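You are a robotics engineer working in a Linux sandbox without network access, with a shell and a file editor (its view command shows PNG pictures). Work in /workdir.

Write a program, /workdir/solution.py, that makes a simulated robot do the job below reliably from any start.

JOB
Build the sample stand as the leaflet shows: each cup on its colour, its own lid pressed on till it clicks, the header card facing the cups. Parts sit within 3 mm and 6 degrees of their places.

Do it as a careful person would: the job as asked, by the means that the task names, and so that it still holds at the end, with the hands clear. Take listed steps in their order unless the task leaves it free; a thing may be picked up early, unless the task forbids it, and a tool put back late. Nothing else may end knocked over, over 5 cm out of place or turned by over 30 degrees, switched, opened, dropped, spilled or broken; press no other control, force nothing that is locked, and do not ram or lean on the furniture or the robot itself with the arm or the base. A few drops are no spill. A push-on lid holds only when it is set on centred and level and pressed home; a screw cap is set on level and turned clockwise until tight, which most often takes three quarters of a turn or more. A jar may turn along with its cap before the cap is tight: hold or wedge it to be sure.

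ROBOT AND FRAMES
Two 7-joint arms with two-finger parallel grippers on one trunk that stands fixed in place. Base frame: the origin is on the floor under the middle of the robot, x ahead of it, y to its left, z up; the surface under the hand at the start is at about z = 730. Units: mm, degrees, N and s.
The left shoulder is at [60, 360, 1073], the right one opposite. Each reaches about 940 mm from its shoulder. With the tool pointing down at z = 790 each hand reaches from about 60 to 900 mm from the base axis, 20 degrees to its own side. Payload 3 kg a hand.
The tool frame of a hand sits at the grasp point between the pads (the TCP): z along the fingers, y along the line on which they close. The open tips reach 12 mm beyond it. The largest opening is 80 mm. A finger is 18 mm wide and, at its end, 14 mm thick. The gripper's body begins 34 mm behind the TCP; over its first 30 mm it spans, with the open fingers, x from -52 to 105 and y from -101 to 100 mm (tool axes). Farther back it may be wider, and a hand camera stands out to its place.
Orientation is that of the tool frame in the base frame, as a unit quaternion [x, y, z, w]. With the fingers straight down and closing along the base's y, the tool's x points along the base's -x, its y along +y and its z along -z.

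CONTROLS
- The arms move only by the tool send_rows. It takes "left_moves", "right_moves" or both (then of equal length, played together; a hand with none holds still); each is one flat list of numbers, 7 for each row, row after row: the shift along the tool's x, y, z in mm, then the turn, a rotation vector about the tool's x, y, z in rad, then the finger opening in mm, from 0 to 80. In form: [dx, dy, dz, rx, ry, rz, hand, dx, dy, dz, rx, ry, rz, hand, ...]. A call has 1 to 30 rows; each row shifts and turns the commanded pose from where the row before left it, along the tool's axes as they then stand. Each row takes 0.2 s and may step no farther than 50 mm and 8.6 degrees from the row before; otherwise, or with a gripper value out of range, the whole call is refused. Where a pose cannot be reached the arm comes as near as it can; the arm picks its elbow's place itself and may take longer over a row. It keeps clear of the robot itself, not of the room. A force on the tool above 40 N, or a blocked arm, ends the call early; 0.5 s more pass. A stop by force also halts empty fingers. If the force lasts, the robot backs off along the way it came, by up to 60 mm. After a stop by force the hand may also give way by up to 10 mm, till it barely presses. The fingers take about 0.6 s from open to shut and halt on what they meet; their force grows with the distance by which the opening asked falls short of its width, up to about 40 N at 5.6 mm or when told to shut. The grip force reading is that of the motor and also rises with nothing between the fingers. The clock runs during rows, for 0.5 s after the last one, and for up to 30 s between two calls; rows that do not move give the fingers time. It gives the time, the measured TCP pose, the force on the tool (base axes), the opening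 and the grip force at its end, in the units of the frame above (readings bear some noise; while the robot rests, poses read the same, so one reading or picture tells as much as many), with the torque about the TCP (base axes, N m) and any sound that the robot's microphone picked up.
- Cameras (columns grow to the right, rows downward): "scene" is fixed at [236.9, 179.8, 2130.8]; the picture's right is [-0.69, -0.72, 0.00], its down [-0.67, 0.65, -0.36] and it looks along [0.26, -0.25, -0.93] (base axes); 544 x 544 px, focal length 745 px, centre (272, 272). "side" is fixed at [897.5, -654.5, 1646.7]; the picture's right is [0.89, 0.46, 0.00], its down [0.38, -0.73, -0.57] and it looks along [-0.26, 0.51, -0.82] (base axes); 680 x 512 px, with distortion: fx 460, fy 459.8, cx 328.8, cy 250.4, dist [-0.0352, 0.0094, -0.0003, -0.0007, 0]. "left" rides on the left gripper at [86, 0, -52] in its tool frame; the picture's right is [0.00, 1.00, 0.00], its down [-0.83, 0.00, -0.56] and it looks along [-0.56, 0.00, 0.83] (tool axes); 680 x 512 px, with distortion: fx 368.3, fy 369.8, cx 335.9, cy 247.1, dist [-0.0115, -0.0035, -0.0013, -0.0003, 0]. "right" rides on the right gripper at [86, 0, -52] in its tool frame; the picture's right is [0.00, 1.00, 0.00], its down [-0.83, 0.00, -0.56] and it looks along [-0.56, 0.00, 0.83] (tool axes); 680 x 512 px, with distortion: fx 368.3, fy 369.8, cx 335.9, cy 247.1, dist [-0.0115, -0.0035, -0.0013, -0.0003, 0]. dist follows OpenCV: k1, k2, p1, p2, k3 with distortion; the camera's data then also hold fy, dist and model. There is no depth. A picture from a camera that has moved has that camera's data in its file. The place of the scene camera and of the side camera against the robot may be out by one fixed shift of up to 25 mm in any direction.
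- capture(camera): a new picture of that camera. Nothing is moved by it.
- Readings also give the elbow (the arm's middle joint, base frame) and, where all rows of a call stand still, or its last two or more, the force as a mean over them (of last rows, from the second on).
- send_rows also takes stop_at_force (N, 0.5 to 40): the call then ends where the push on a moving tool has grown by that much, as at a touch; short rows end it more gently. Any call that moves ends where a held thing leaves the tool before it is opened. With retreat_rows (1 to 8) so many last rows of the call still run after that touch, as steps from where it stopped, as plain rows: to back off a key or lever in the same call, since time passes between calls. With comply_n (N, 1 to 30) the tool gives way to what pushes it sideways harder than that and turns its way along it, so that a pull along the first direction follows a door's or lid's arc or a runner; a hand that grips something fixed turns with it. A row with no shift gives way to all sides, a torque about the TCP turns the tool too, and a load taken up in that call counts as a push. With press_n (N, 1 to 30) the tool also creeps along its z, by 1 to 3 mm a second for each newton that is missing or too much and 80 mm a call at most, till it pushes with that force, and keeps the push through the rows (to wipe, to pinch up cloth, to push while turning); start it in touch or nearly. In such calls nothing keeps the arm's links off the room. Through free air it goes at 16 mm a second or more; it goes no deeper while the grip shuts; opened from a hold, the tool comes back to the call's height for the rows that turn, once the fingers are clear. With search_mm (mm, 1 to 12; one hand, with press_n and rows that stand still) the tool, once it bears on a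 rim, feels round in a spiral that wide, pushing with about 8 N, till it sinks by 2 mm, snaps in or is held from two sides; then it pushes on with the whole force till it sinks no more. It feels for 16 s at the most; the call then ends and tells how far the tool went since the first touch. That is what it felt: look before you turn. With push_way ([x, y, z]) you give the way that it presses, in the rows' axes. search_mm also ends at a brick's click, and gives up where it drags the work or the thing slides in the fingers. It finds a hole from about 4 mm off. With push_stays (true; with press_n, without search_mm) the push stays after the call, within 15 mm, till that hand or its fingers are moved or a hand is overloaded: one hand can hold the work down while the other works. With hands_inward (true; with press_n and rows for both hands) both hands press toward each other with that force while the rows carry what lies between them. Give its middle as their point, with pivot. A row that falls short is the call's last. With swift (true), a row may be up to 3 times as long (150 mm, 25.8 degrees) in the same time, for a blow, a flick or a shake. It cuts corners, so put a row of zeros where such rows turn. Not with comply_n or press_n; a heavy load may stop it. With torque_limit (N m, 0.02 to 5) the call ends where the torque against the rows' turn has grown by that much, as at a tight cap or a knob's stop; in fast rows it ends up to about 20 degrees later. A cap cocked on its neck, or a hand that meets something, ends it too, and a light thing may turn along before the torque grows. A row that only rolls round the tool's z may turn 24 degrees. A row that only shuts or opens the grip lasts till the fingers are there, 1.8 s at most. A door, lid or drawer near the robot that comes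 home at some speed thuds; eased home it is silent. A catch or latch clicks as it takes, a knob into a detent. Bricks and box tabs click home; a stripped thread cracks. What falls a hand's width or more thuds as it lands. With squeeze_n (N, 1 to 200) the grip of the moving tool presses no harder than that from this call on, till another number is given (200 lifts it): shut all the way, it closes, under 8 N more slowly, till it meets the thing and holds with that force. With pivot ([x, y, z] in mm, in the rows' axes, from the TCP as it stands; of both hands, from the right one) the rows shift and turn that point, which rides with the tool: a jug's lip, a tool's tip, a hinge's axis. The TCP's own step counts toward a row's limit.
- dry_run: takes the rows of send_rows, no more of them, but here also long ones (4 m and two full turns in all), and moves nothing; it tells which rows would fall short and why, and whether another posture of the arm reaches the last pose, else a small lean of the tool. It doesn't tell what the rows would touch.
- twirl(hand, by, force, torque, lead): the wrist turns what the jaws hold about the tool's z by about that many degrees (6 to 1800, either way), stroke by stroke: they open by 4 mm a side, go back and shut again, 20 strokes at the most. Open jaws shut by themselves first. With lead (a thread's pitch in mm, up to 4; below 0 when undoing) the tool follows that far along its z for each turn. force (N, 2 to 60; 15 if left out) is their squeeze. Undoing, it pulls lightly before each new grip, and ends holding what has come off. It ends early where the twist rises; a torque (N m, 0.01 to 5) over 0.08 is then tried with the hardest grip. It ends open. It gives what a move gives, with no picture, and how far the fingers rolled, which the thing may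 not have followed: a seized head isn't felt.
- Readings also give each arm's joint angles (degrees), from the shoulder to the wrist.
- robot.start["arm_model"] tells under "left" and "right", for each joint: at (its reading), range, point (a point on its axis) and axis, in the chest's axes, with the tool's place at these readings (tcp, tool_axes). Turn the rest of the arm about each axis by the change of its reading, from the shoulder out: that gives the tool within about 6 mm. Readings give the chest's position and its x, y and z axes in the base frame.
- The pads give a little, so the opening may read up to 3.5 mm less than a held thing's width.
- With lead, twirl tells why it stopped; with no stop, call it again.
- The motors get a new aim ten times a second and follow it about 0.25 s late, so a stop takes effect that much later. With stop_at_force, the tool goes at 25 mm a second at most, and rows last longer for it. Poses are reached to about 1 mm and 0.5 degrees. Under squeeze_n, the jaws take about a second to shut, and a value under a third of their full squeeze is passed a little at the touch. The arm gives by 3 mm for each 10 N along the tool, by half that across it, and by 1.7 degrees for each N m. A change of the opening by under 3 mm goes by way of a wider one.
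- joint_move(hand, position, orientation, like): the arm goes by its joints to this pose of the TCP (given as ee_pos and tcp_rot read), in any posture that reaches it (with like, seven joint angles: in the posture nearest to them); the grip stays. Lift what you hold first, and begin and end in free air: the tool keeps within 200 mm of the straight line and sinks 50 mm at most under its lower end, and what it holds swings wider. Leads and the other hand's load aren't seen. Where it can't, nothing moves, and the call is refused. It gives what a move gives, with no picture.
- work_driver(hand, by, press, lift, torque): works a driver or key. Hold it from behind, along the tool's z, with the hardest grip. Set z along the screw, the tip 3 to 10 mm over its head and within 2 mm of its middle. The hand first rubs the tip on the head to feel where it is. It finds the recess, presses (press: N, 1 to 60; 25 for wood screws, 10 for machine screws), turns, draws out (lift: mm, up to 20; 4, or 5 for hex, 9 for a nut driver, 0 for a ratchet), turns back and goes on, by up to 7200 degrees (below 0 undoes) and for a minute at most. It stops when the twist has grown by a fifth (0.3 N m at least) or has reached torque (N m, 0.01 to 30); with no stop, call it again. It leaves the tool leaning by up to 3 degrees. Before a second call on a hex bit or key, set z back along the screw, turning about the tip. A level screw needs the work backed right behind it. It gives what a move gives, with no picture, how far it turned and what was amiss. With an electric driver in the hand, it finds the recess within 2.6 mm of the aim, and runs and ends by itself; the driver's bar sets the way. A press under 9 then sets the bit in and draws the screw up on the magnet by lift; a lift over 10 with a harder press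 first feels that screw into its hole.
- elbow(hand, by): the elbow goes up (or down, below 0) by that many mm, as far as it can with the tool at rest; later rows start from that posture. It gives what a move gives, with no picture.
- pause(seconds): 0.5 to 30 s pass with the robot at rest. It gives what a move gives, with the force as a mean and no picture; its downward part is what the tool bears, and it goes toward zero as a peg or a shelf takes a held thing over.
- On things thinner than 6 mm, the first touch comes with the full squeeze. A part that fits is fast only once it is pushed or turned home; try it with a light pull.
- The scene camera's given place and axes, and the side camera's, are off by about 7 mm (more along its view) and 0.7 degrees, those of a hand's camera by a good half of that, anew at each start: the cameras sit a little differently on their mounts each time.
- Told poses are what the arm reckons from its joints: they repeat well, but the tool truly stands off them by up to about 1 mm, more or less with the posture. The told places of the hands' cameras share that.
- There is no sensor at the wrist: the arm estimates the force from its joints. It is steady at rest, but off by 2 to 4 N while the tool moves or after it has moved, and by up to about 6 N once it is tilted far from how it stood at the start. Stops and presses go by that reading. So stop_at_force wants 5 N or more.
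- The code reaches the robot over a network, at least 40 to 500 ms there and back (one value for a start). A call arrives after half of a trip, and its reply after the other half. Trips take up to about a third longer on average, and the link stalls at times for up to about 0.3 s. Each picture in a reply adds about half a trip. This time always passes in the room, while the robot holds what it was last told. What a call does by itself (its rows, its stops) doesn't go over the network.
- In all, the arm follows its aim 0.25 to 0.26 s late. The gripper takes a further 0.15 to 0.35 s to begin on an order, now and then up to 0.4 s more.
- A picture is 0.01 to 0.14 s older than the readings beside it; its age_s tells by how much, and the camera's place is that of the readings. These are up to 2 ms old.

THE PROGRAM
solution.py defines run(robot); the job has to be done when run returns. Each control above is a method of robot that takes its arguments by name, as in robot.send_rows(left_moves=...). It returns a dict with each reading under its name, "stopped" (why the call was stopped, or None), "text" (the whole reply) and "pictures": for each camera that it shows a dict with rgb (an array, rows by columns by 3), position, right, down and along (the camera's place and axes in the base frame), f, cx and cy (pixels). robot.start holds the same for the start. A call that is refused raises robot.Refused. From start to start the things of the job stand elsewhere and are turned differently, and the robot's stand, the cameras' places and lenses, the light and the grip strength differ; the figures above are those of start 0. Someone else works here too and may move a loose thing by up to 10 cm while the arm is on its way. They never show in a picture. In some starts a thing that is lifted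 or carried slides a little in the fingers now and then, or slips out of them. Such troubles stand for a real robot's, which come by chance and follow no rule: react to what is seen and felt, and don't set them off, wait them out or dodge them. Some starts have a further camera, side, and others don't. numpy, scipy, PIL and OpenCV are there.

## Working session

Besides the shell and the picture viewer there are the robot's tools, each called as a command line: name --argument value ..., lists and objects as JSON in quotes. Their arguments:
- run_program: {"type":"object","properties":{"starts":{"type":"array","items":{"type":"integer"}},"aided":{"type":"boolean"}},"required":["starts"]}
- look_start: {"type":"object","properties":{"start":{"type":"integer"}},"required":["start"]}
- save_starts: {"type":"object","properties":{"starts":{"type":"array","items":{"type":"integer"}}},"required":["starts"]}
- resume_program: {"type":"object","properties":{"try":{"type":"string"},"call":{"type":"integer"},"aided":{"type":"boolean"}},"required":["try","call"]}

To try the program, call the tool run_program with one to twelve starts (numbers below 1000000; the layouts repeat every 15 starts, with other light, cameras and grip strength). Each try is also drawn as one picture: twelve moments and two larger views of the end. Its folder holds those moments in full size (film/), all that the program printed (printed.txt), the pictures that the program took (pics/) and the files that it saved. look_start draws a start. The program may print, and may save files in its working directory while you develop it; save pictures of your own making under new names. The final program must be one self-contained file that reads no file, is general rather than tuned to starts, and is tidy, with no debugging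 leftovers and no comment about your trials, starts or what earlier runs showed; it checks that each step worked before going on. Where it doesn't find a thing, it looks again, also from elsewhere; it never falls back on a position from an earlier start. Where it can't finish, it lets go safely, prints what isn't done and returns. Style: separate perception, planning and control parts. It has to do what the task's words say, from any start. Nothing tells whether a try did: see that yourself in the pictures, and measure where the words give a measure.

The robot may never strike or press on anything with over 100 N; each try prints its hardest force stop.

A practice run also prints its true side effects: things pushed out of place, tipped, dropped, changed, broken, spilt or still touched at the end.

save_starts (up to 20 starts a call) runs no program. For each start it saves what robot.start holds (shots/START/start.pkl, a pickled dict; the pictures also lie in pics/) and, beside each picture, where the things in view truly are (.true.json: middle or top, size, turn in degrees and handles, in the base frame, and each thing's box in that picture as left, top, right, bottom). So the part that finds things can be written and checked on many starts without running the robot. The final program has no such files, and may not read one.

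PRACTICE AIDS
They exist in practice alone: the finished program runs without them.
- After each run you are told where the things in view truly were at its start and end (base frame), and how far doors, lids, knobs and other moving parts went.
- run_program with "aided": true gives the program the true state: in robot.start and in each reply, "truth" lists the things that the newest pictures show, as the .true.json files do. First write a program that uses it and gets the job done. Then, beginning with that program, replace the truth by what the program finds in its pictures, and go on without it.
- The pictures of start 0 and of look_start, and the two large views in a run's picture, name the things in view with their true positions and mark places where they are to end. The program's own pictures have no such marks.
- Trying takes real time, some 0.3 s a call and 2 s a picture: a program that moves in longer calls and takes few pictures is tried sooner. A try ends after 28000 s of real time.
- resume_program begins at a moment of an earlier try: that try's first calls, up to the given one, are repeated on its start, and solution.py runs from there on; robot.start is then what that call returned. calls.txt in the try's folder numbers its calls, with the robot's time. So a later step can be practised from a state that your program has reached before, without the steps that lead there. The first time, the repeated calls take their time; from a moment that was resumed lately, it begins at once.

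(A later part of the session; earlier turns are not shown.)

```bash
cd /workdir; grep -v "find " runs/023_start5/printed.txt | cut -c1-220 | head -230
```

```text
[c31 p14 95s] STATE 31
[c33 p14 113s] TAKE upright left cost 3.8 at [787.  21. 769.] lean 10 roll 33 w 17.6 35  
[c35 p15 120s]   see upright agree 0.83/235 moved [-0.04 -0.12 -0.06 -0.   -0.    0.34]
[c37 p15 122s]   settle [-0.14  0.49  0.36 -0.1  -0.09 -0.08]
[c38 p15 124s]   feel short -0.13 F [ 0.3  0.  -2.2]
[c39 p15 127s]   shut 17.8 31.4
[c42 p16 144s]   hand upright agree 0.74/154 moved [-0.43 -0.    0.16  0.23  0.86 -0.2 ]
[c42 p16 144s]     width 17.8
[c42 p16 144s]   see stand agree 0.99/190 moved [-0.41  0.14  0.05 -0.    0.   -0.  ]
[c43 p16 146s]   settle [ 0.4  -0.25  0.26 -0.17 -0.27  0.08]
[c44 p16 150s]   send_rows {'stop_at_force': 6.0} stopped in row 6 (left hand): touch
[c44 p16 150s]   feel short 1.98 F [ 1.1 -1.1  0.2]
[c45 p17 152s]   hand upright agree 0.77/132 moved [ 0.45 -0.01 -0.25 -0.15  0.02  0.03]
[c45 p17 152s]     width 17.8
[c45 p17 152s]   see stand agree 1.00/139 moved [ 0.22 -0.35  0.11 -0.    0.   -0.06]
[c45 p17 152s]   misfit upright 1.17 [-0.36 -0.97  0.24  0.17  0.21 -0.03]
[c49 p18 157s]   see upright agree 0.89/150 moved [ 0.3   0.56  0.09 -0.35 -0.21  0.21]
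[c49 p18 157s]   misfit upright 0.6 [-0.07 -0.41  0.34 -0.18  0.    0.17]
[c49 p18 157s] STATE 49
[c50 p18 157s] TAKE upright left cost 0.0 at [775. 345. 769.] lean 0 roll -116 w 17.6 32  
[c52 p19 160s]   see upright agree 0.90/173 moved [ 0.28  0.34  0.07  0.   -0.    0.16]
[c56 p19 164s]   settle [-0.11 -0.01  0.15 -0.1  -0.13 -0.15]
[c57 p19 167s]   feel short -0.25 F [ 0.5 -0.5 -3.1]
[c58 p19 169s]   shut 17.8 32.2
[c61 p20 185s]   hand upright agree 0.88/152 moved [ 0.6   0.03 -0.85  0.21 -0.89 -0.02]
[c61 p20 185s]     width 17.8
[c61 p20 185s]   see stand agree 0.98/187 moved [-0.11 -0.05  0.28  0.    0.    0.15]
[c63 p20 188s]   settle [-0.03 -0.28  0.35 -0.13 -0.32 -0.27]
[c64 p20 191s]   send_rows {'stop_at_force': 6.0} stopped in row 6 (left hand): touch
[c64 p20 191s]   feel short 2.14 F [ 1.7 -0.8 -1. ]
[c65 p21 193s]   hand upright agree 0.85/128 moved [ 0.24 -0.04 -0.07 -0.09  0.56  0.12]
[c65 p21 193s]     width 17.8
[c65 p21 193s]   see stand agree 1.00/118 moved [-0.11 -0.21 -0.05  0.    0.    0.03]
[c65 p21 193s]   misfit upright 0.99 [ 0.29 -0.74  0.41 -0.38 -0.15 -0.07]
[c69 p22 199s]   see upright agree 0.86/148 moved [-0.09  0.43 -0.08  0.38  0.18 -0.12]
[c69 p22 199s]   misfit upright 0.55 [ 0.2  -0.31  0.33  0.01  0.02 -0.19]
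[c69 p22 199s] STATE 69
[c70 p22 199s] TAKE shelf left cost 5.7 at [705.  16. 742.] lean 0 roll -16 w 57.8 64  
[c72 p23 204s]   see shelf agree 0.97/494 moved [ 0.24 -0.3  -0.08 -0.    0.   -0.01]
[c74 p23 207s]   settle [-0.69 -0.19 -0.49  0.16  0.    0.19]
[c75 p23 209s]   feel short 0.09 F [-1.   0.2  1.6]
[c76 p23 211s]   shut 57.4 32.3
[c79 p24 218s]   hand shelf agree 0.95/231 moved [ 0.67  0.01 -0.02  0.28 -0.01 -0.17]
[c79 p24 218s]     width 57.4
[c79 p24 218s]   see stand agree 0.87/142 moved [ 0.48  0.2  -0.35  0.    0.01 -0.15]
[c80 p24 220s]   settle [-0.15  0.18 -0.69 -0.12 -0.26 -0.11]
[c81 p24 224s]   feel short 2.11 F [0.1 1.8 3.8]
[c82 p25 226s]   hand shelf agree 0.92/231 moved [ 0.   -0.01 -0.    0.01  0.06  0.01]
[c82 p25 226s]     width 57.4
[c82 p25 226s]   see stand agree 0.95/106 moved [ 0.18 -0.07  0.06 -0.   -0.    0.02]
[c82 p25 226s]   misfit shelf 0.69 [-0.12  0.62  0.09 -0.05  0.01  0.01]
[c86 p26 233s]   see shelf agree 0.97/460 moved [ 0.    0.04 -0.13  0.03 -0.03  0.02]
[c86 p26 233s]   misfit shelf 0.79 [-0.12  0.67 -0.04 -0.02 -0.02  0.03]
[c86 p26 233s] STATE 86
[c88 p26 259s] TAKE peg right cost 4.7 at [ 794. -192.  744.] lean 10 roll -39 w 55.8 70 rough 
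[c90 p27 264s]   see peg agree 1.00/152 moved [ 0.3  -0.25 -0.24 -0.   -0.   -0.12]
[c94 p27 267s]   settle [ 0.03 -0.38 -0.36 -0.17  0.1  -0.02]
[c95 p27 269s]   feel short 0.17 F [0.5 0.5 1.8]
[c96 p27 271s]   shut 55.4 18.8
[c98 p28 274s]   hand peg agree 0.98/126 moved [ 0.8  -0.02 -0.32  0.03  0.3  -0.01]
[c98 p28 274s]     width 55.4
[c100 p28 286s]   send_rows {'stop_at_force': 5} stopped in row 17 (right hand): touch
[c100 p28 286s]   feel short 1.1 F [ 0.5 -0.5  1.3]
[c104 p28 290s] TAKE peg right cost 0.0 at [ 396. -231.  742.] lean 0 roll -111 w 8.8 23  
[c106 p29 298s]   see peg agree 0.89/123 moved [0.12 0.05 0.02 0.   0.   0.04]
[c108 p29 300s]   settle [-0.23 -0.4  -0.1   0.17 -0.19  0.06]
[c109 p29 301s]   feel short 0.2 F [0.2 0.6 4.2]
[c110 p29 303s]   shut 8.2 22.6
[c113 p30 312s]   hand peg agree 0.87/94 moved [ 0.3   0.02 -0.39 -0.06  1.1   0.23]
[c113 p30 312s]     width 8.2
[c113 p30 312s]   see stand agree 0.68/234 moved [-0.43  0.64  0.1   0.01  0.    0.  ]
[c113 p30 312s]   see upright agree 0.65/88 moved [ 0.01  0.04 -0.   -0.   -0.    0.1 ]
[c114 p30 314s]   settle [ 0.14  0.32 -0.05  0.17  0.3  -0.21]
[c115 p30 319s]   feel short -0.21 F [ 2.3 -0.4  0.5]
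[c116 p31 320s]   hand peg agree 0.88/58 moved [ 0.06 -0.02 -0.05 -0.01  0.04 -0.02]
[c116 p31 320s]     width 8.2
[c116 p31 320s]   see stand agree 0.73/333 moved [ 0.31 -0.59  0.45  0.   -0.   -0.09]
[c116 p31 320s]   misfit peg 0.9 [ 0.08 -0.77 -0.08  0.4   0.15  0.26]
[c120 p32 325s]   see peg agree 0.84/76 moved [-0.   -0.41 -0.15  0.32 -0.05  0.09]
[c120 p32 325s]   misfit peg 1.43 [ 0.08 -1.17 -0.23  0.72  0.11  0.35]
[c120 p32 325s] STATE 120
[c121 p32 353s] TAKE peg right cost 7.0 at [ 675. -377.  745.] lean 20 roll -11 w 8.8 26 rough 
[c123 p33 357s]   see peg agree 0.93/162 moved [ 0.03  0.01  0.16 -0.    0.    0.02]
[c127 p33 361s]   settle [ 0.42  0.32  0.09  0.16 -0.15  0.16]
[c128 p33 362s]   feel short 0.3 F [2.1 0.6 2.4]
[c129 p33 364s]   shut 8.2 20.5
[c131 p34 367s]   hand peg agree 0.93/90 moved [-1.7   0.17 -1.5  -0.05  3.37  0.06]
[c131 p34 367s]     width 8.2
[c133 p34 379s]   send_rows {'stop_at_force': 5} stopped in row 18 (right hand): touch
[c133 p34 379s]   feel short 3.96 F [0.7 0.9 1.8]
[c138 p34 388s] TAKE peg left cost 1.0 at [ 365. -202.  742.] lean 0 roll -118 w 8.8 23  
[c141 p35 396s]   see peg agree 0.85/123 moved [ 0.13  0.87 -0.08 -0.    0.    0.11]
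[c143 p35 398s]   settle [ 0.3  -0.15  0.7   0.11 -0.04 -0.12]
[c144 p35 399s]   feel short 0.4 F [ 0.8 -0.9 -1.3]
[c145 p35 401s]   shut 8.2 22.8
[c148 p36 412s]   hand peg agree 0.95/93 moved [ 0.6  -0.09 -0.15  0.05  0.93  0.04]
[c148 p36 412s]     width 8.2
[c148 p36 412s]   see stand agree 0.78/252 moved [-0.03 -0.39 -0.58  0.   -0.01  0.03]
[c148 p36 412s]   see upright agree 0.72/88 moved [ 0.01 -0.71 -0.   -0.    0.    0.01]
[c154 p36 423s]   settle [ 0.18 -0.39  0.31 -0.07  0.35 -0.18]
[c155 p36 428s]   send_rows {'stop_at_force': 6.0} stopped in row 9 (left hand): touch
[c155 p36 428s]   feel short 23.23 F [-2.1 -0.2  2.9]
[c156 p36 451s]   send_rows {'press_n': 9, 'search_mm': 3} the left tool went since the first touch: [54.7, 0.3, 3.4]
[c156 p36 451s]   press 9 None [608.9 195.  791.3] F [-3.2  1.  -1.4] w 8.2
[c157 p37 454s]   hand peg agree 0.55/94 moved [-0.31  0.07  6.71 -0.02 13.06 -0.1 ]
[c157 p37 454s]     width 8.2
[c157 p37 454s]   see stand agree 0.14/283 moved [-0.22 -0.12 -0.04 -0.   -0.   -0.01]
Trouble: the stand is not where it was.
[c161 p37 476s]   feel short 1.13 F [-0.3 -1.8  0.7]
[c216 p61 644s]   see shelf agree 0.91/8212 moved [ 0.13 -0.3   0.19  0.08  0.05  0.01]
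[c216 p61 644s]   see upright agree 0.79/1084 moved [ 0.78  0.14 -0.56  0.13  0.05 -0.25]
[c216 p61 645s]   see upright agree 0.79/934 moved [ 0.54 -0.6  -0.65 -0.14 -0.04  0.38]
[c216 p61 645s]   see peg agree 0.84/834 moved [-0.07 -0.01 -0.63 -0.61 -0.02 -0.06]
[c216 p61 651s] STATE 216
[c218 p61 669s] TAKE peg left cost 1.0 at [ 365. -201.  742.] lean 0 roll -118 w 8.8 23  
[c221 p62 682s]   see peg agree 0.88/123 moved [-0.55  0.64  0.03  0.    0.   -0.13]
[c223 p62 684s]   settle [ 0.45 -0.01  0.04  0.04  0.11 -0.09]
[c224 p62 686s]   feel short 0.06 F [ 0.2 -0.3 -1.4]
[c225 p62 688s]   shut 8.2 22.9
[c228 p63 701s]   hand peg agree 0.90/93 moved [ 1.03 -0.02 -0.67 -0.02  0.96  0.11]
[c228 p63 701s]     width 8.2
[c228 p63 701s]   see stand agree 0.50/237 moved [ 0.61 -1.01  0.55 -0.    0.01 -0.02]
[c228 p63 701s]   see upright agree 0.78/88 moved [ 1.23 -0.84 -0.   -0.    0.   -0.28]
[c234 p63 711s]   settle [-0.36  0.13 -0.05 -0.18 -0.06  0.26]
[c235 p63 717s]   feel short -0.44 F [ 0.7  1.  -2.4]
[c236 p64 719s]   hand peg agree 0.85/53 moved [-0.27  0.02  0.67  0.03  0.76 -0.06]
[c236 p64 719s]     width 8.2
[c236 p64 719s]   see stand agree 0.70/319 moved [-0.15  0.36  0.01 -0.01 -0.   -0.19]
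[c236 p64 719s]   misfit peg 1.38 [ 0.94 -0.77 -0.24  0.7  -0.07 -0.04]
[c240 p65 726s]   see peg agree 0.85/75 moved [ 0.08 -0.37 -0.11  0.34 -0.01  0.11]
[c240 p65 726s]   misfit peg 1.86 [ 1.02 -1.13 -0.36  1.04 -0.08  0.07]
[c240 p65 726s] STATE 240
[c241 p65 727s] TAKE yellow cup left cost 0.0 at [585. 323. 769.] lean 0 roll -56 w 40.8 55  
[c243 p66 734s]   see yellow cup agree 0.83/195 moved [-0.39 -0.42 -0.11  0.   -0.    0.  ]
[c245 p66 736s]   settle [-0.7   0.34 -0.9  -0.   -0.   -0.35]
[c246 p66 738s]   feel short 0.3 F [ 1.7  0.1 -0.1]
[c248 p66 744s]   shut 38.0 1.2
[c251 p66 754s]   send_rows {} heard: crack
[c252 p66 756s]   shut 32.3 3.7
[c255 p67 765s]   hand yellow cup agree 0.70/182 moved [-0.   -0.03  0.48  0.13 -0.17  0.  ]
[c255 p67 765s]     width 32.3
[c255 p67 765s]   see stand agree 0.66/542 moved [ 0.29  0.33 -0.23  0.    0.    0.09]
[c256 p67 766s]   settle [-0.   -0.55 -0.27 -0.01  0.01  0.13]
[c257 p67 770s]   feel short 0.07 F [ 1.3 -1.6 -1.8]
[c258 p68 772s]   hand yellow cup agree 0.69/126 moved [-0.01 -0.03 -0.02  0.27 -0.05  0.  ]
[c258 p68 772s]     width 32.3
[c258 p68 772s]   see stand agree 0.64/399 moved [-0.14 -0.39  0.06  0.   -0.01 -0.06]
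[c258 p68 772s]   misfit yellow cup 0.57 [-0.01 -0.52 -0.16 -0.32 -0.01  0.02]
[c262 p69 778s]   see yellow cup agree 0.61/145 moved [-0.02 -0.96  0.04  0.05 -0.04  0.  ]
[c262 p69 778s]   misfit yellow cup 1.49 [-0.03 -1.47 -0.11 -0.26 -0.05  0.02]
[c262 p69 778s] STATE 262
[c263 p69 780s] TAKE green cup left cost 0.0 at [480. 307. 773.] lean 0 roll -38 w 45.4 59  
[c265 p70 785s]   see green cup agree 0.82/197 moved [-0.09 -0.29 -0.23  0.    0.   -0.  ]
[c267 p70 787s]   settle [ 0.03 -0.79 -0.02  0.08  0.08 -0.19]
[c268 p70 790s]   feel short -0.18 F [ 0.9 -0.7 -1.7]
[c272 p70 805s]   send_rows {} heard: crack
[c273 p70 807s]   shut 35.0 3.7
[c276 p71 819s]   hand green cup agree 0.71/182 moved [ 1.81  0.   -1.43 -0.14 -0.84  0.  ]
[c276 p71 819s]     width 35.0
[c276 p71 819s]   see stand agree 0.48/564 moved [-0.17  0.24  0.09  0.    0.    0.06]
[c278 p71 824s]   settle [ 0.09 -0.   -0.05  0.   -0.04  0.13]
[c279 p71 830s]   feel short 1.05 F [ 0.5 -0.3  2.7]
[c280 p72 832s]   hand green cup agree 0.71/142 moved [ 0.   -0.05 -0.75  0.31 -0.95  0.  ]
[c280 p72 832s]     width 35.3
[c280 p72 832s]   see stand agree 0.45/383 moved [0.67 0.96 0.12 0.   0.   0.29]
[c280 p72 832s]   misfit green cup 2.08 [-0.18 -0.8   1.37 -0.29 -0.98 -0.31]
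[c284 p73 840s]   see green cup agree 0.50/155 moved [ 0.6  -1.38 -0.09  0.32  0.11  0.  ]
[c284 p73 840s]   misfit green cup 2.75 [ 0.42 -2.18  1.31  0.03 -0.87 -0.3 ]
[c284 p73 840s] STATE 284
[c285 p73 841s] TAKE red cup left cost 1.7 at [856. 362. 777.] lean 8 roll 29 w 50.0 64  
[c287 p74 848s]   see red cup agree 0.84/199 moved [-0.02 -0.04  0.18  0.    0.   -0.  ]
[c289 p74 850s]   settle [-0.28  0.07  0.34  0.15  0.35 -0.1 ]
[c290 p74 852s]   feel short -0.29 F [ 0.9 -0.3 -0.6]
[c292 p74 858s]   shut 46.9 1.6
[c295 p75 871s]   hand red cup agree 0.71/192 moved [-0.    0.03  0.09 -0.16 -0.24  0.  ]
[c295 p75 871s]     width 46.9
[c295 p75 871s]   see stand agree 0.51/502 moved [-0.29 -0.54 -0.02  0.   -0.   -0.08]
[c298 p75 877s]   settle [-0.3   0.35 -0.88 -0.02  0.07  0.08]
[c299 p75 882s]   feel short -0.79 F [ 0.3 -0.8 -1.7]
[c300 p76 884s]   hand red cup agree 0.54/139 moved [-0.   -0.02 -0.55 -0.12 -0.38  0.  ]
[c300 p76 884s]     width 47.2
[c300 p76 884s]   see stand agree 0.60/315 moved [-0.41 -0.15 -0.09 -0.    0.   -0.29]
[c300 p76 884s]   misfit red cup 0.57 [ 0.35  0.37 -0.12  0.28 -0.3   0.21]
[c304 p77 891s]   see red cup agree 0.74/153 moved [ 0.11  0.07  0.27 -0.16  0.22  0.  ]
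[c304 p77 891s]   misfit red cup 0.66 [ 0.45  0.44  0.15  0.12 -0.08  0.21]
[c304 p77 891s] STATE 304
[c305 p77 892s] TAKE blue cup left cost 0.0 at [666. 352. 782.] lean 0 roll -46 w 52.8 67  
[c307 p78 896s]   see blue cup agree 0.82/199 moved [-0.21 -0.55 -0.11  0.   -0.    0.  ]
[c309 p78 899s]   settle [ 0.23  0.18  0.8   0.16 -0.   -0.22]
[c310 p78 901s]   feel short 0.1 F [ 0.1  0.2 -2.2]
[c312 p78 905s]   shut 49.5 0.9
[c315 p79 917s]   hand blue cup agree 0.64/193 moved [-0.01  0.07 -0.18 -0.01 -0.4   0.  ]
[c315 p79 917s]     width 49.5
[c315 p79 917s]   see stand agree 0.61/555 moved [ 0.03 -0.14  0.22  0.01 -0.    0.07]
[c316 p79 919s]   settle [-0.38 -0.36 -0.16 -0.21  0.   -0.17]
[c317 p79 923s]   feel short -0.24 F [ 1.  -0.5 -1.7]
[c318 p80 925s]   hand blue cup agree 0.59/156 moved [-1.2  -0.04 -0.61 -0.23 -2.56  0.01]
[c318 p80 925s]     width 49.5
[c318 p80 925s]   see stand agree 0.60/440 moved [ 0.07 -0.1  -0.16 -0.   -0.   -0.01]
[c318 p80 925s]   misfit blue cup 3.45 [ 3.17  0.2   0.5   0.41 -2.58  0.14]
[c321 p81 933s]   hand blue cup agree 0.54/195 moved [ 1.78  0.01 -1.25  0.15  0.51  0.  ]
[c321 p81 933s]     width 49.5
[c321 p81 933s]   see stand agree 0.59/553 moved [ 0.09 -0.14  0.36  0.01 -0.    0.01]
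[c323 p81 937s]   settle [-0.36  0.29 -0.05  0.05  0.31 -0.01]
[c324 p81 943s]   feel short 0.03 F [ 1.6 -0.6 -0.4]
[c325 p82 945s]   hand blue cup agree 0.62/153 moved [ 0.6  -0.07 -0.63 -0.01 -2.01  0.  ]
[c325 p82 945s]     width 48.8
[c325 p82 945s]   see stand agree 0.57/430 moved [-0.16  1.13 -0.01  0.    0.01 -0.05]
[c325 p82 945s]   misfit blue cup 3.03 [ 2.59 -0.34  0.79  0.09 -2.31  0.09]
[c328 p83 952s]   hand blue cup agree 0.60/192 moved [ 0.   -0.    0.03  0.09  0.18  0.  ]
[c328 p83 952s]     width 48.8
[c328 p83 952s]   see stand agree 0.56/555 moved [-0.03 -0.18  0.14 -0.01 -0.   -0.04]
[c329 p83 955s]   settle [ 0.13  0.01  0.46  0.26 -0.04 -0.15]
[c330 p83 960s]   feel short 0.75 F [ 1.2  0.2 -1.2]
[c331 p84 961s]   hand blue cup agree 0.70/151 moved [-0.01 -0.04 -0.13  0.39 -1.22  0.  ]
[c331 p84 961s]     width 48.8
[c331 p84 962s]   see stand agree 0.61/434 moved [-0.04  0.09  0.18  0.    0.    0.05]
[c331 p84 962s]   misfit blue cup 1.54 [ 0.79 -0.59  0.73 -0.58 -1.23  0.21]
[c335 p85 968s]   see blue cup agree 0.76/161 moved [ 0.29 -0.6  -0.48  0.16  0.46 -0.  ]
[c335 p85 968s]   misfit blue cup 1.7 [ 1.09 -1.19  0.26 -0.41 -0.77  0.21]
[c335 p85 968s] STATE 335
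Trouble: the black cup is not to be seen.
[c387 p109 1109s]   see shelf agree 0.90/5659 moved [ 0.09 -0.22  0.17  0.13  0.03 -0.06]
[c387 p109 1109s]   see yellow cup agree 0.71/1450 moved [-0.01  0.29  0.21 -1.5  -0.05  0.02]
[c387 p109 1109s]   see green cup agree 0.69/1671 moved [ 0.69  2.2  -0.96 -0.61  0.51  0.02]
[c387 p109 1110s]   see red cup agree 0.94/1469 moved [-0.41 -0.64  0.11 -0.27  0.04  0.02]
[c387 p109 1110s]   see blue cup agree 0.94/1441 moved [-0.7   0.66  0.06  0.36  0.54 -0.  ]
[c387 p109 1110s]   see upright agree 0.83/959 moved [-0.19  0.8  -0.36  0.1  -0.14 -0.51]
[c387 p109 1110s]   see upright agree 0.87/1021 moved [ 0.55 -0.47 -0.66 -0.13  0.15  0.39]
[c387 p109 1111s]   see peg agree 0.91/891 moved [ 0.04  0.1  -0.79 -0.37  0.04 -0.14]
```

View /workdir/runs/023_start5/film.png

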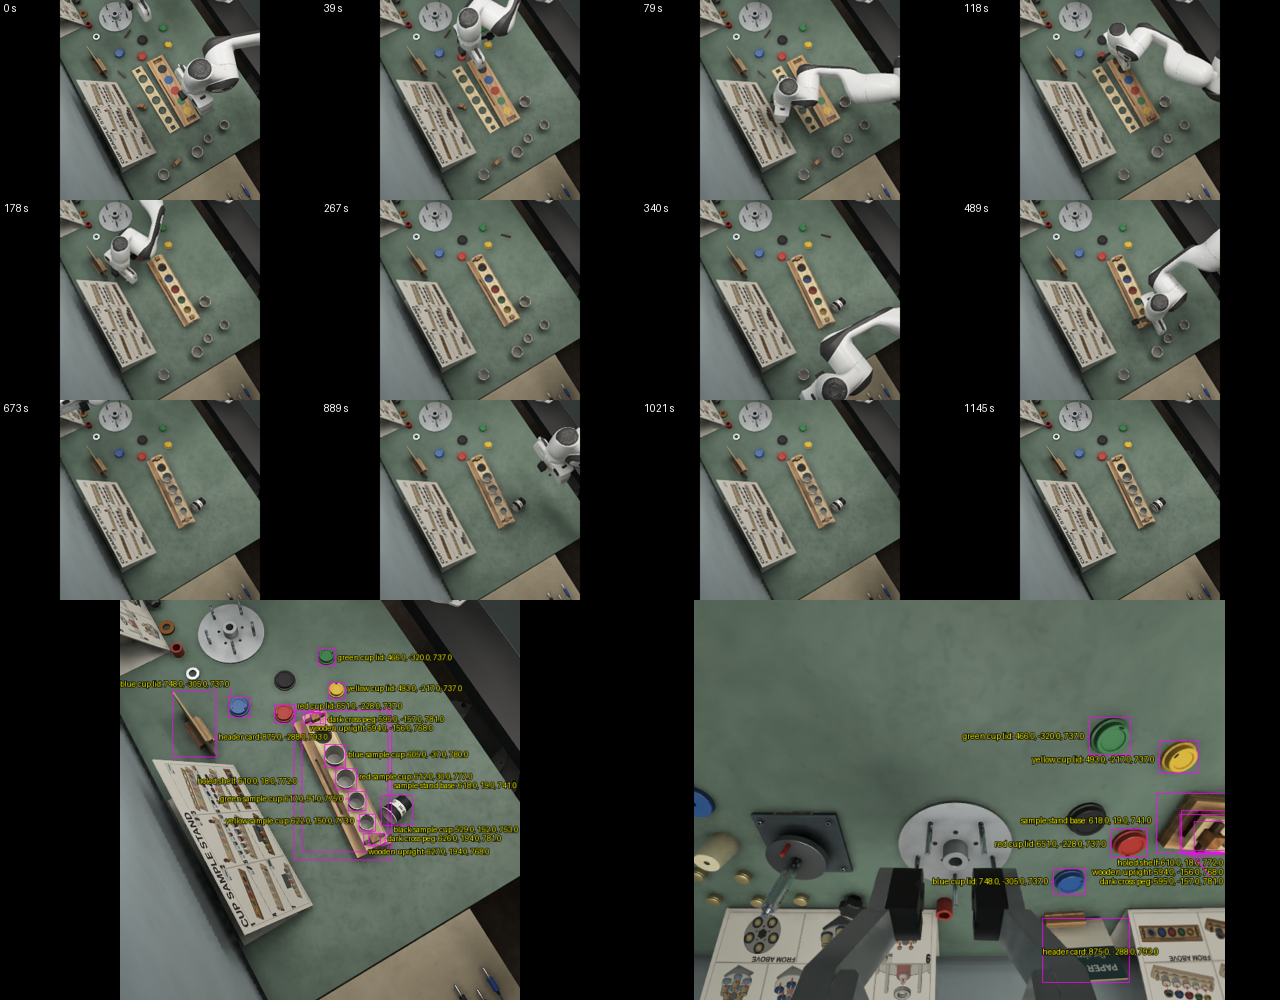

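```bash
cd /workdir; grep -v "find " runs/023_start9/printed.txt | cut -c1-200 | sed -n 28,75p; echo ======; grep -v "find " runs/023_start7/printed.txt | cut -c1-200 | sed -n 48,140p
```

```text
[c61 p20 196s]   settle [-0.01  0.05 -0.65 -0.13  0.01  0.17]
[c62 p20 201s]   send_rows {'stop_at_force': 6.0} stopped in row 6 (left hand): touch
[c62 p20 201s]   feel short 3.05 F [-0.1  0.  -0.6]
[c63 p21 203s]   hand upright agree 0.85/124 moved [-0.02  0.02 -0.07 -0.03 -0.21  0.09]
[c63 p21 203s]     width 17.8
[c63 p21 203s]   see stand agree 1.00/114 moved [ 0.04 -0.15  0.21  0.   -0.01  0.02]
[c63 p21 203s]   misfit upright 1.04 [-0.09  0.27  0.85  0.29  0.13 -0.28]
[c67 p22 209s]   see upright agree 0.85/152 moved [-0.31 -0.47  0.05  0.06  0.34  0.05]
[c67 p22 209s]   misfit upright 1.17 [-0.4  -0.2   0.9   0.35  0.47 -0.23]
[c67 p22 209s] STATE 67
[c68 p22 210s] TAKE shelf left cost 6.0 at [712.  43. 743.] lean 0 roll 71 w 25.5 40  
[c71 p23 218s]   see shelf agree 0.96/513 moved [-0.41  0.11 -0.03  0.   -0.    0.02]
[c73 p23 220s]   settle [-0.22  0.35 -0.22  0.11 -0.23 -0.31]
[c74 p23 222s]   feel short 0.02 F [-1.9  0.9  0.8]
[c75 p23 224s]   shut 21.6 20.7
[c77 p23 231s]   send_rows {} stopped in row 8 (left hand): the held thing left the tool; the commanded pose is now the measured one
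Trouble: the left arm was stopped: stopped in row 8 (left hand): the held thing left the tool; the commanded pose is now the measured one.
[c131 p47 386s]   see upright agree 0.88/2446 moved [ 0.49 -0.15 -0.21 -0.11 -0.65  0.14]
[c131 p47 386s]   see upright agree 0.88/2014 moved [ 0.37  0.21 -0.87 -0.42 -0.19  0.11]
[c131 p47 392s] STATE 131
[c133 p47 407s] TAKE shelf left cost 6.1 at [683.  35. 742.] lean 0 roll 70 w 25.5 40  
[c135 p48 414s]   see shelf agree 0.51/305 moved [ 0.91 -0.27 -0.05 -0.   -0.    0.02]
Trouble: the shelf is not where it was.
[c165 p62 498s]   see upright agree 0.89/1785 moved [ 0.46 -0.17 -0.28 -0.17 -0.61  0.25]
[c165 p62 499s]   see upright agree 0.90/1643 moved [ 0.43  0.24 -0.94 -0.48 -0.27  0.1 ]
[c165 p62 503s] STATE 165
[c167 p62 522s] TAKE shelf left cost 6.1 at [683.  38. 743.] lean 0 roll 70 w 25.5 40  
[c169 p63 527s]   see shelf agree 0.50/302 moved [ 0.07 -0.14  0.04  0.    0.    0.01]
Trouble: the shelf is not where it was.
[c221 p87 710s]   see upright agree 0.89/2447 moved [ 0.47 -0.1  -0.24 -0.07 -0.65  0.12]
[c221 p87 711s]   see upright agree 0.87/2145 moved [ 0.44  0.24 -0.88 -0.38 -0.26  0.13]
[c221 p87 716s] STATE 221
[c223 p87 737s] TAKE shelf left cost 6.0 at [683.  36. 742.] lean 0 roll 70 w 25.5 40  
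[c225 p88 743s]   see shelf agree 0.49/309 moved [-0.71  0.12 -0.13 -0.    0.   -0.02]
Trouble: the shelf is not where it was.
[c255 p102 828s]   see upright agree 0.88/1781 moved [ 0.48 -0.2  -0.24 -0.21 -0.64  0.08]
[c255 p102 828s]   see upright agree 0.89/1684 moved [ 0.39  0.32 -0.97 -0.38 -0.16  0.16]
[c255 p102 830s] STATE 255
[c257 p102 848s] TAKE shelf left cost 6.1 at [683.  37. 743.] lean 0 roll 70 w 25.5 40  
[c259 p103 854s]   see shelf agree 0.49/304 moved [ 1.48 -0.44 -0.06  0.   -0.   -0.01]
Trouble: the shelf is not where it was.
Not in place: shelf, peg, peg, yellow cup, green cup, red cup, blue cup, black cup, yellow lid, green lid, red lid, blue lid, black lid, card.
======
[c83 p24 236s]   feel short 1.56 F [ 0.  -1.5  1.1]
[c84 p25 238s]   hand shelf agree 0.97/231 moved [-0.21  0.02  0.1  -0.   -0.09  0.01]
[c84 p25 238s]     width 21.0
[c84 p25 238s]   see stand agree 0.98/110 moved [-0.15 -0.34  0.26  0.   -0.   -0.02]
[c84 p25 238s]   misfit shelf 0.9 [ 0.1   0.37 -0.35  0.36 -0.07 -0.03]
[c88 p26 244s]   see shelf agree 0.99/510 moved [-0.03  0.48 -0.15  0.    0.04  0.1 ]
[c88 p26 244s]   misfit shelf 1.24 [ 0.07  0.85 -0.49  0.37 -0.03  0.07]
[c88 p26 244s] STATE 88
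[c90 p26 250s] TAKE peg right cost 0.0 at [660. -62. 742.] lean 0 roll 17 w 8.8 23  
[c92 p27 254s]   see peg agree 0.90/124 moved [ 0.37 -0.35 -0.11 -0.    0.   -0.08]
[c94 p27 256s]   settle [-0.01 -0.67  0.51  0.    0.16  0.08]
[c95 p27 257s]   feel short 0.19 F [-0.3 -0.6  1.9]
[c96 p27 260s]   shut 8.4 21.2
[c99 p28 268s]   hand peg agree 0.94/122 moved [ 0.6  -0.18 -0.59  0.15  0.96  0.34]
[c99 p28 268s]     width 8.4
[c99 p28 268s]   see stand agree 0.65/237 moved [-1.18 -0.4   0.2  -0.   -0.   -0.14]
[c99 p28 268s]   see upright agree 0.65/93 moved [ 0.01 -0.37 -0.01  0.    0.   -0.1 ]
[c101 p28 271s]   settle [ 0.18 -0.11  0.34 -0.05  0.15  0.31]
[c102 p28 276s]   feel short -0.64 F [1.8 0.2 1.4]
[c103 p29 277s]   hand peg agree 0.74/66 moved [ 0.27 -0.05 -1.1   0.03 -0.88 -0.06]
[c103 p29 277s]     width 8.4
[c103 p29 277s]   see stand agree 0.73/301 moved [ 0.13  0.09 -0.08 -0.   -0.    0.02]
[c103 p29 277s]   misfit peg 1.04 [-0.64  0.44  0.23 -0.63  0.04 -0.16]
[c107 p30 282s]   see peg agree 0.73/88 moved [-0.28 -0.17 -0.01  0.06  0.02 -0.04]
[c107 p30 282s]   misfit peg 1.18 [-0.92  0.27  0.22 -0.56  0.06 -0.2 ]
[c107 p30 282s] STATE 107
[c109 p30 290s] TAKE red lid right cost 0.0 at [ 720. -195.  742.] lean 0 roll -75 w 53.4 67  
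[c111 p31 295s]   see red lid agree 0.89/156 moved [ 0.19 -0.37 -0.48  0.    0.   -0.  ]
[c113 p31 297s]   settle [ 0.24 -0.48  0.05 -0.02 -0.11 -0.05]
[c114 p31 299s]   feel short 0.15 F [0.7 0.4 1.1]
[c115 p31 301s]   shut 53.2 17.5
[c117 p32 305s]   hand red lid agree 0.81/138 moved [ 0.13 -0.06 -0.14  0.02  0.11 -0.  ]
[c117 p32 305s]     width 53.2
[c119 p32 315s]   feel short 1.22 F [-2.7 -1.2  9.8]
[c120 p32 317s]   send_rows {} stopped in row 1 (right hand): the force on the tool passed its limit at 40 N (the readings are from after the stop); the commanded pose is now the measured one
[c122 p32 319s] TAKE card right cost 2.9 at [ 839. -203.  840.] lean 0 roll 44 w 5.0 19  
[c124 p33 325s]   see card agree 0.82/249 moved [-0.35 -0.38 -0.   -0.   -0.    0.22]
[c126 p33 327s]   settle [ 0.12  0.03 -0.08 -0.1   0.23 -0.35]
[c127 p33 329s]   feel short 0.18 F [-0.2  0.1  1.7]
[c128 p33 332s]   shut 4.5 26.6
[c129 p34 334s]   hand card agree 0.82/159 moved [-0.57  0.04  1.08  0.07  0.17 -0.01]
[c129 p34 334s]     width 4.5
[c136 p34 356s] TAKE peg right cost 21.7 at [ 912. -152.  745.] lean 39 roll 169 w 55.8 72 rough 
[c138 p35 362s]   see peg agree 0.97/152 moved [ 0.16  0.3   0.05 -0.   -0.    0.31]
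[c140 p35 364s]   settle [-0.09 -0.49  0.14 -0.02 -0.03  0.1 ]
[c141 p35 366s]   feel short 0.14 F [0.6 1.3 0.8]
[c142 p35 368s]   shut 55.6 17.1
[c144 p36 373s]   hand peg agree 0.30/140 moved [ -6.79   0.05   7.55   0.03 -14.63  -0.11]
[c144 p36 373s]     width 55.6
Trouble: the peg is not in the fingers as it was taken.
[c146 p36 382s]   send_rows {} right hand out of reach, approached as far as the arm can: row 16 (row 16: the arm is stretched; short by 0.0 mm and 7.0 degrees)
[c147 p36 384s]   send_rows {} right hand out of reach, approached as far as the arm can: row 2 (row 2: the arm is stretched; short by 17.0 mm and 0.0 degrees)
[c148 p36 387s]   send_rows {'stop_at_force': 5} stopped in row 4 (right hand): touch
[c148 p36 387s]   feel short 113.94 F [-0.3  0.5 -0.4]
[c149 p36 389s]   send_rows {} heard: thud
[c203 p60 552s]   see shelf agree 0.94/7475 moved [ 0.14 -0.18  0.25 -0.08  0.   -0.01]
[c203 p60 552s]   see upright agree 0.80/1094 moved [ 0.18 -0.21 -0.65  0.21 -0.13  0.17]
[c203 p60 553s]   see upright agree 0.86/1016 moved [ 0.38  0.54 -0.67  0.82 -0.41 -0.01]
[c203 p60 553s]   see peg agree 0.93/1211 moved [ 0.43 -0.65 -1.43  0.52  0.33 -0.01]
[c203 p60 558s] STATE 203
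Traceback (most recent call last):
  File "solution.py", line 1987, in run
    action()
    ~~~~~~^^
  File "solution.py", line 1974, in build
    step(thing)
    ~~~~^^^^^^^
  File "solution.py", line 1918, in fit_peg
    seat = self.fetch(peg, self.vacant(seats, self.pegs), [self.shelf, *self.uprights])
  File "solution.py", line 1827, in fetch
    elif plans := self.planner.clearings(thing, self.card, self.holder):
                  ~~~~~~~~~~~~~~~~~~~~~~^^^^^^^^^^^^^^^^^^^^^^^^^^^^^^^
  File "solution.py", line 1361, in clearings
    goal = here @ turn('z', bearing) @ shift(distance) @ turn('z', yaw - bearing)
           ~~~~~^~~~~~~~~~~~~~~~~~~~
ValueError: matmul: Input operand 0 does not have enough dimensions (has 0, gufunc core with signature (n?,k),(k,m?)->(n?,m?) requires 1)
```

```bash
cd /workdir; grep -v "find \|   see \(shelf\|upright\)\|misfit" runs/023_start4/printed.txt | cut -c1-230 | sed -n 30,125p
```

```text
[c74 p22 217s] TAKE shelf right cost 0.0 at [694. -20. 743.] lean 0 roll 17 w 57.8 72  
[c78 p23 225s]   settle [ 0.66 -0.22  0.64  0.08 -0.24 -0.02]
[c79 p23 227s]   feel short 0.06 F [0.5 2.4 1.6]
[c80 p23 230s]   shut 57.3 39.1
[c83 p24 238s]   hand shelf agree 0.93/230 moved [-0.29  0.14 -0.   -0.12  0.11 -0.06]
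[c83 p24 238s]     width 57.3
[c83 p24 238s]   see stand agree 1.00/123 moved [-0.11 -0.26 -0.32  0.   -0.01  0.12]
[c87 p24 244s]   settle [ 0.09  0.21  0.49  0.25 -0.22  0.31]
[c88 p24 249s]   feel short 2.09 F [-0.2 -0.1  3. ]
[c89 p25 251s]   hand shelf agree 0.95/234 moved [-0.08 -0.13  0.02  0.    0.26  0.03]
[c89 p25 251s]     width 57.3
[c89 p25 251s]   see stand agree 0.95/92 moved [-0.32  0.21 -0.1  -0.    0.    0.04]
[c93 p26 257s] STATE 93
[c94 p26 266s] TAKE card right cost 0.1 at [ 835. -326.  840.] lean 0 roll 34 w 5.0 19  
[c96 p27 271s]   see card agree 0.87/306 moved [-0.64 -0.03 -0.11  0.   -0.    0.09]
[c98 p27 273s]   settle [-0.2   0.19  0.39 -0.22  0.26  0.09]
[c99 p27 275s]   feel short -0.19 F [ 0.9 -0.5  0.9]
[c100 p27 278s]   shut 4.7 38.8
[c101 p28 279s]   hand card agree 0.86/222 moved [ 0.68  0.21 -1.49  0.3  -0.47 -0.05]
[c101 p28 279s]     width 4.7
[c108 p28 304s] TAKE peg right cost 23.5 at [ 903. -247.  745.] lean 44 roll -170 w 8.8 29 rough 
[c110 p29 312s]   see peg agree 0.81/156 moved [ 0.02 -0.43  0.03  0.    0.   -0.04]
[c112 p29 314s]   settle [ 0.22 -0.33 -0.17 -0.16 -0.15 -0.11]
[c113 p29 315s]   feel short -0.11 F [ 2.4 -0.7  1.3]
[c114 p29 317s]   shut 8.2 27.8
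[c116 p30 320s]   hand peg agree 0.63/82 moved [ 0.68 -0.2   0.54  0.36  0.99 -0.3 ]
[c116 p30 320s]     width 8.2
[c118 p30 335s]   send_rows {'stop_at_force': 5} stopped in row 17 (right hand): touch
[c118 p30 335s]   feel short 1.14 F [1.1 0.4 2.5]
[c122 p30 339s] TAKE peg right cost 0.0 at [ 360. -290.  743.] lean 0 roll 122 w 8.8 23  
[c125 p31 347s]   see peg agree 0.91/160 moved [-0.47 -2.2  -0.06  0.   -0.    0.46]
[c127 p31 349s]   settle [-0.28  0.11  0.34  0.23 -0.34 -0.07]
[c128 p31 350s]   feel short 0.56 F [0.7 1.3 1.3]
[c129 p31 352s]   shut 8.2 26.5
[c132 p32 359s]   hand peg agree 0.87/95 moved [ 0.78  0.09  0.14 -0.    1.34 -0.21]
[c132 p32 359s]     width 8.2
[c132 p32 359s]   see stand agree 0.76/207 moved [-0.12 -0.18  0.09 -0.   -0.    0.07]
[c135 p32 364s]   settle [ 0.33  0.13  0.08  0.08 -0.02  0.01]
[c136 p32 369s]   feel short 0.8 F [0.2 0.1 0.2]
[c137 p33 371s]   hand peg agree 0.89/57 moved [-0.18  0.02  0.14 -0.03  0.57  0.07]
[c137 p33 371s]     width 8.2
[c137 p33 371s]   see stand agree 0.80/322 moved [ 0.21  0.76  0.14 -0.    0.    0.03]
[c141 p34 376s]   see peg agree 0.86/78 moved [ 0.13 -0.3  -0.25  0.51 -0.09 -0.11]
[c141 p34 376s] STATE 141
[c142 p34 386s]   dry_run {} right hand would fall short: row 11, 12 (row 11: the arm would meet the robot's body; short by 27.0 mm and 1.0 degrees; another posture of the arm reaches the last pose)
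[c142 p34 386s]   NOT REACHED
[c143 p34 387s] TAKE peg right cost 7.7 at [ 894. -305.  745.] lean 20 roll -20 w 8.8 23 rough 
[c145 p35 395s]   see peg agree 0.94/157 moved [ 0.02 -0.58  0.06 -0.   -0.    0.04]
[c147 p35 397s]   settle [-0.29  0.23 -0.15  0.05 -0.01 -0.09]
[c148 p35 399s]   feel short -0.21 F [1.  0.7 1.1]
[c149 p35 401s]   shut 8.2 25.3
[c151 p36 404s]   hand peg agree 0.72/18 moved [ 0.3  -0.01  0.27  0.   -0.07  0.01]
[c151 p36 404s]     width 8.2
Trouble: the peg is not in the fingers as it was taken.
[c153 p36 412s]   send_rows {} right hand out of reach, approached as far as the arm can: row 11 (row 11: the arm is stretched; short by 2.0 mm and 7.0 degrees)
[c155 p36 416s]   send_rows {'stop_at_force': 5} right hand out of reach, approached as far as the arm can: row 1 (row 1: the arm is stretched; short by 4.0 mm and 0.0 degrees)
[c155 p36 416s]   feel short 78.15 F [1.1 0.9 3. ]
[c188 p50 503s]   see peg agree 0.92/616 moved [-0.29  0.11 -0.59 -0.41  0.03 -0.13]
[c188 p50 507s] STATE 188
[c189 p50 528s]   dry_run {} right hand would fall short: row 5, 6, 7, 8, 9 (row 5: the arm is stretched; short by 42.0 mm and 44.0 degrees; another posture of the arm reaches the last pose)
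[c189 p50 528s]   NOT REACHED
[c190 p50 530s]   dry_run {} right hand would fall short: row 5, 6, 7, 8 (row 5: the arm is stretched; short by 42.0 mm and 44.0 degrees; another posture of the arm reaches the last pose)
[c190 p50 530s]   NOT REACHED
[c191 p50 532s]   dry_run {} right hand would fall short: row 5, 6, 7, 8, 9 (row 5: the arm is stretched; short by 42.0 mm and 44.0 degrees; another posture of the arm reaches the last pose)
[c191 p50 532s]   NOT REACHED
[c192 p50 533s]   dry_run {} right hand would fall short: row 4, 5, 6, 7, 8, 9, 10 (row 4: the arm is stretched; short by 4.0 mm and 3.0 degrees; another posture of the arm reaches the last pose)
[c192 p50 533s]   NOT REACHED
[c193 p50 535s]   dry_run {} right hand would fall short: row 4, 5, 6, 7, 8, 9, 10 (row 4: the arm is stretched; short by 4.0 mm and 3.0 degrees; another posture of the arm reaches the last pose)
[c193 p50 535s]   NOT REACHED
[c194 p50 536s]   dry_run {} right hand would fall short: row 4, 5, 6, 7, 8, 9, 10, 13, 14 (row 4: the arm is stretched; short by 4.0 mm and 3.0 degrees; another posture of the arm reaches the last pose)
[c194 p50 536s]   NOT REACHED
[c194 p50 536s] TAKE peg right cost 12.6 at [ 898. -300.  745.] lean 34 roll -151 w 8.8 23 rough 
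[c195 p50 541s]   send_rows {} right hand out of reach, approached as far as the arm can: row 20 (row 20: the arm is stretched; short by 6.0 mm and 4.0 degrees)
[c196 p50 543s]   send_rows {} right hand out of reach, approached as far as the arm can: row 1 (row 1: the arm is stretched; short by 7.0 mm and 7.0 degrees)
[c197 p51 544s]   see peg agree 0.99/135 moved [-0.03  0.1  -0.   -0.    0.    0.24]
[c198 p51 546s]   send_rows {} right hand out of reach, approached as far as the arm can: row 1 (row 1: the arm is stretched; short by 11.0 mm and 6.0 degrees)
[c199 p51 548s]   send_rows {} right hand out of reach, approached as far as the arm can: row 1 (row 1: the arm is stretched; short by 6.0 mm and 3.0 degrees)
[c200 p51 549s]   send_rows {} right hand out of reach, approached as far as the arm can: row 1 (row 1: the arm is stretched; short by 6.0 mm and 3.0 degrees)
[c201 p51 550s]   send_rows {} right hand out of reach, approached as far as the arm can: row 1 (row 1: the arm is stretched; short by 17.0 mm and 0.0 degrees)
[c202 p51 551s]   send_rows {} right hand out of reach, approached as far as the arm can: row 1 (row 1: the arm is stretched; short by 16.0 mm and 0.0 degrees)
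[c202 p51 551s]   settle [  97.65 -129.03 -158.87   56.24   -6.07 -117.58]
[c204 p51 561s]   send_rows {'stop_at_force': 7} stopped in row 18 (right hand): touch
[c204 p51 561s]   feel short 67.13 F [-0.5  1.  -1.1]
Trouble: the fingers met something on the way to the peg.
[c234 p65 648s]   see peg agree 0.91/622 moved [-0.24  0.11 -0.58 -0.49  0.04 -0.01]
[c234 p65 651s] STATE 234
[c235 p65 672s]   dry_run {} right hand would fall short: row 5, 6, 7, 8, 9 (row 5: the arm is stretched; short by 43.0 mm and 44.0 degrees; another posture of the arm reaches the last pose)
[c235 p65 672s]   NOT REACHED
[c236 p65 675s]   dry_run {} right hand would fall short: row 5, 6, 7, 8, 9 (row 5: the arm is stretched; short by 43.0 mm and 44.0 degrees; another posture of the arm reaches the last pose)
[c236 p65 675s]   NOT REACHED
[c237 p65 677s]   dry_run {} right hand would fall short: row 5, 6, 7, 8, 9 (row 5: the arm is stretched; short by 43.0 mm and 44.0 degrees; another posture of the arm reaches the last pose)
[c237 p65 677s]   NOT REACHED
[c238 p65 679s]   dry_run {} right hand would fall short: row 4, 5, 6, 7, 8, 9, 10 (row 4: the arm is stretched; short by 4.0 mm and 4.0 degrees; another posture of the arm reaches the last pose)
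[c238 p65 679s]   NOT REACHED
[c239 p65 682s]   dry_run {} right hand would fall short: row 4, 5, 6, 7, 8, 9, 10 (row 4: the arm is stretched; short by 4.0 mm and 4.0 degrees; another posture of the arm reaches the last pose)
[c239 p65 682s]   NOT REACHED
```

```bash
cd /workdir; ls runs; for r in runs/016* runs/017* runs/018*; do echo == $r; cut -c1-260 $r/printed.txt | tail -42; done
```

```text
002_start8
003_start8
004_start8
005_start8
006_start0
006_start1
006_start10
006_start11
006_start14
006_start2
006_start3
006_start4
006_start6
006_start7
007_start3
007_start6
007_start8
008_start8
009_start8
010_start8
011_start8
012_start8
013_start8
014_start8
015_start8
016_start8
017_start8
018_start8
019_start8
020_start8
021_start8
022_start7
023_start4
023_start5
023_start7
023_start9
== runs/016_start8
[c4 p0 15s] yellow cup 200 40 40.5 40.5 1.2
[c6 p1 20s]   send_rows {'squeeze_n': 200} stopped in row 2 (left hand): the held thing left the tool; the commanded pose is now the measured one
[c7 p1 25s] yellow cup 200 37 35.4 37.2 3.4
[c9 p2 28s]   send_rows {'squeeze_n': 200} heard: crack | stopped in row 4 (left hand): the held thing left the tool; the commanded pose is now the measured one
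[c10 p2 32s] yellow cup 200 34 27.7 34.3 1.0
[c12 p3 35s]   send_rows {'squeeze_n': 200} stopped in row 3 (left hand): the held thing left the tool; the commanded pose is now the measured one
[c13 p3 39s] yellow cup 200 31 31.3 30.9 0.6
[c16 p4 44s] yellow cup 200 50 50.0 50.0 0.0
[c19 p5 55s] yellow cup 2 0 26.9 27.7 3.5
[c22 p6 63s] yellow cup 6 0 27.7 27.7 4.1
[c25 p7 72s] yellow cup 10 0 26.2 25.2 9.2
[c28 p8 79s] yellow cup 200 50 50.2 50.2 0.0
[c34 p9 96s] black cup 200 54 54.2 54.2 0.2
[c36 p10 100s]   send_rows {'squeeze_n': 200} stopped in row 3 (left hand): the held thing left the tool; the commanded pose is now the measured one
[c37 p10 103s] black cup 200 51 50.8 51.2 0.9
[c39 p11 106s]   send_rows {'squeeze_n': 200} heard: crack | stopped in row 3 (left hand): the held thing left the tool; the commanded pose is now the measured one
[c40 p11 110s] black cup 200 48 47.8 48.5 1.8
[c42 p12 113s]   send_rows {'squeeze_n': 200} stopped in row 3 (left hand): the held thing left the tool; the commanded pose is now the measured one
[c43 p12 117s] black cup 200 45 43.5 45.6 2.4
[c46 p13 122s] black cup 200 66 65.5 65.5 0.1
[c49 p14 131s] black cup 4 0 44.4 44.0 2.6
[c52 p15 140s] black cup 10 0 41.3 37.7 8.1
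[c55 p16 150s] black cup 16 0 32.6 24.0 14.5
[c58 p17 156s] black cup 200 66 66.1 66.1 0.1
== runs/017_start8
[c3 p0 12s]   send_rows {'squeeze_n': 1} stopped in row 2 (left hand): the held thing left the tool; the commanded pose is now the measured one
[c18 p2 55s]   send_rows {} heard: crack
[c18 p2 55s] yellow cup 1:38.6>35.9(2.6) 2:35.9>35.9(2.7) 3:35.9>35.9(2.6) 4:35.9>35.9(2.5) 5:34.2>34.2(4.0) 6:34.2>34.2(4.2) 8:33.0>30.9(5.7)
[c36 p2 106s]   send_rows {} heard: crack
[c36 p2 106s] green cup 2:38.9>39.8(3.1) 3:39.8>39.8(2.9) 4:39.8>39.8(2.6) 5:38.9>38.9(3.0) 6:38.2>38.2(3.5) 8:36.7>36.2(5.8) 10:35.2>32.1(7.5)
[c52 p2 152s]   send_rows {} heard: crack
[c52 p2 152s] red cup 3:42.5>42.3(3.8) 4:42.3>42.3(3.8) 5:42.3>42.3(4.1) 6:42.3>42.3(3.5) 8:41.1>41.1(5.0) 10:39.3>36.4(7.7)
[c64 p2 190s]   send_rows {} heard: crack
[c64 p2 190s] blue cup 5:45.2>44.2(3.3) 6:43.5>43.5(3.5) 8:41.5>40.5(6.0) 10:38.9>36.7(7.2)
[c82 p2 243s]   send_rows {} heard: crack
[c82 p2 243s] black cup 1:53.0>53.0(1.1) 2:51.9>51.9(1.1) 3:51.9>51.9(1.0) 4:51.0>49.1(1.9) 5:47.9>46.9(3.4) 6:46.2>45.7(4.1) 8:44.5>41.5(5.7)
== runs/018_start8
[c36 p6 82s] STATE 36
[c36 p6 82s] PICK red cup left cost 2.4 at [863. 346. 777.] lean 8 roll 14 16 w 50.0 64 to [583.  26.]
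[c38 p7 89s]   see red cup agree 0.82/201 moved [-0.03  0.31  0.08  0.   -0.    0.  ]
[c41 p7 92s]   settle [ 0.03 -0.06 -0.21 -0.4   0.27 -0.05]
[c42 p7 94s]   feel short -0.3 F [ 1.4 -1.3  0.9]
[c44 p7 99s]   shut 47.8 1.0
[c47 p8 112s]   hand red cup agree 0.73/192 moved [-0.61 -0.    0.22  0.2  -0.54 -0.  ]
[c47 p8 112s]     width 47.6
[c47 p8 112s]   see stand agree 0.72/521 moved [-0.05  0.3  -0.04 -0.01 -0.    0.07]
[c48 p8 114s]   settle [-0.2  -0.05  0.47 -0.07  0.05  0.23]
[c49 p8 116s]   feel short 0.26 F [ 0.8 -1.3  1.1]
[c53 p9 122s]   see red cup agree 0.79/148 moved [-0.1  -0.29  0.3  -0.67 -0.61 -0.  ]
[c53 p9 122s] seat red cup [-10.59  -7.17  22.2   -0.5   -0.77  30.  ]
[c53 p9 122s] STATE 53
[c53 p9 122s] PICK blue cup left cost 0.2 at [462. 263. 782.] lean 0 roll -62 -37 w 52.8 67 to [584. -41.]
[c55 p10 127s]   see blue cup agree 0.80/202 moved [ 0.33 -0.37 -0.21  0.   -0.    0.  ]
[c57 p10 129s]   settle [-0.63 -0.07 -0.59 -0.08 -0.31  0.23]
[c58 p10 130s]   feel short 0.29 F [ 0.7 -0.4  1.2]
[c60 p10 135s]   shut 50.3 2.3
[c61 p10 137s]   send_rows {} stopped in row 4 (left hand): the held thing left the tool; the commanded pose is now the measured one
Traceback (most recent call last):
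  File "solution.py", line 1745, in run
    step(thing); note('seat', thing, untwist(thing.seat))
    ~~~~^^^^^^^
  File "solution.py", line 1646, in place_cup
    hold, seat = self.fetch(cup, [(seat, 0)], [self.shelf])
                 ~~~~~~~~~~^^^^^^^^^^^^^^^^^^^^^^^^^^^^^^^^
  File "solution.py", line 1562, in fetch
    return self.pick(plans[0]), inverse(self.base.pose) @ plans[0].target
           ~~~~~~~~~^^^^^^^^^^
  File "solution.py", line 1724, in _pick
    return _oldpick(self, plan, *a, **k)
  File "solution.py", line 1546, in pick
    arm.slide(25 * UP, step=8)
    ~~~~~~~~~^^^^^^^^^^^^^^^^^
  File "solution.py", line 1350, in slide
    raise Trouble(f'the {self.side} arm was stopped: {stopped}')
<run_path>.Trouble: the left arm was stopped: stopped in row 4 (left hand): the held thing left the tool; the commanded pose is now the measured one
```

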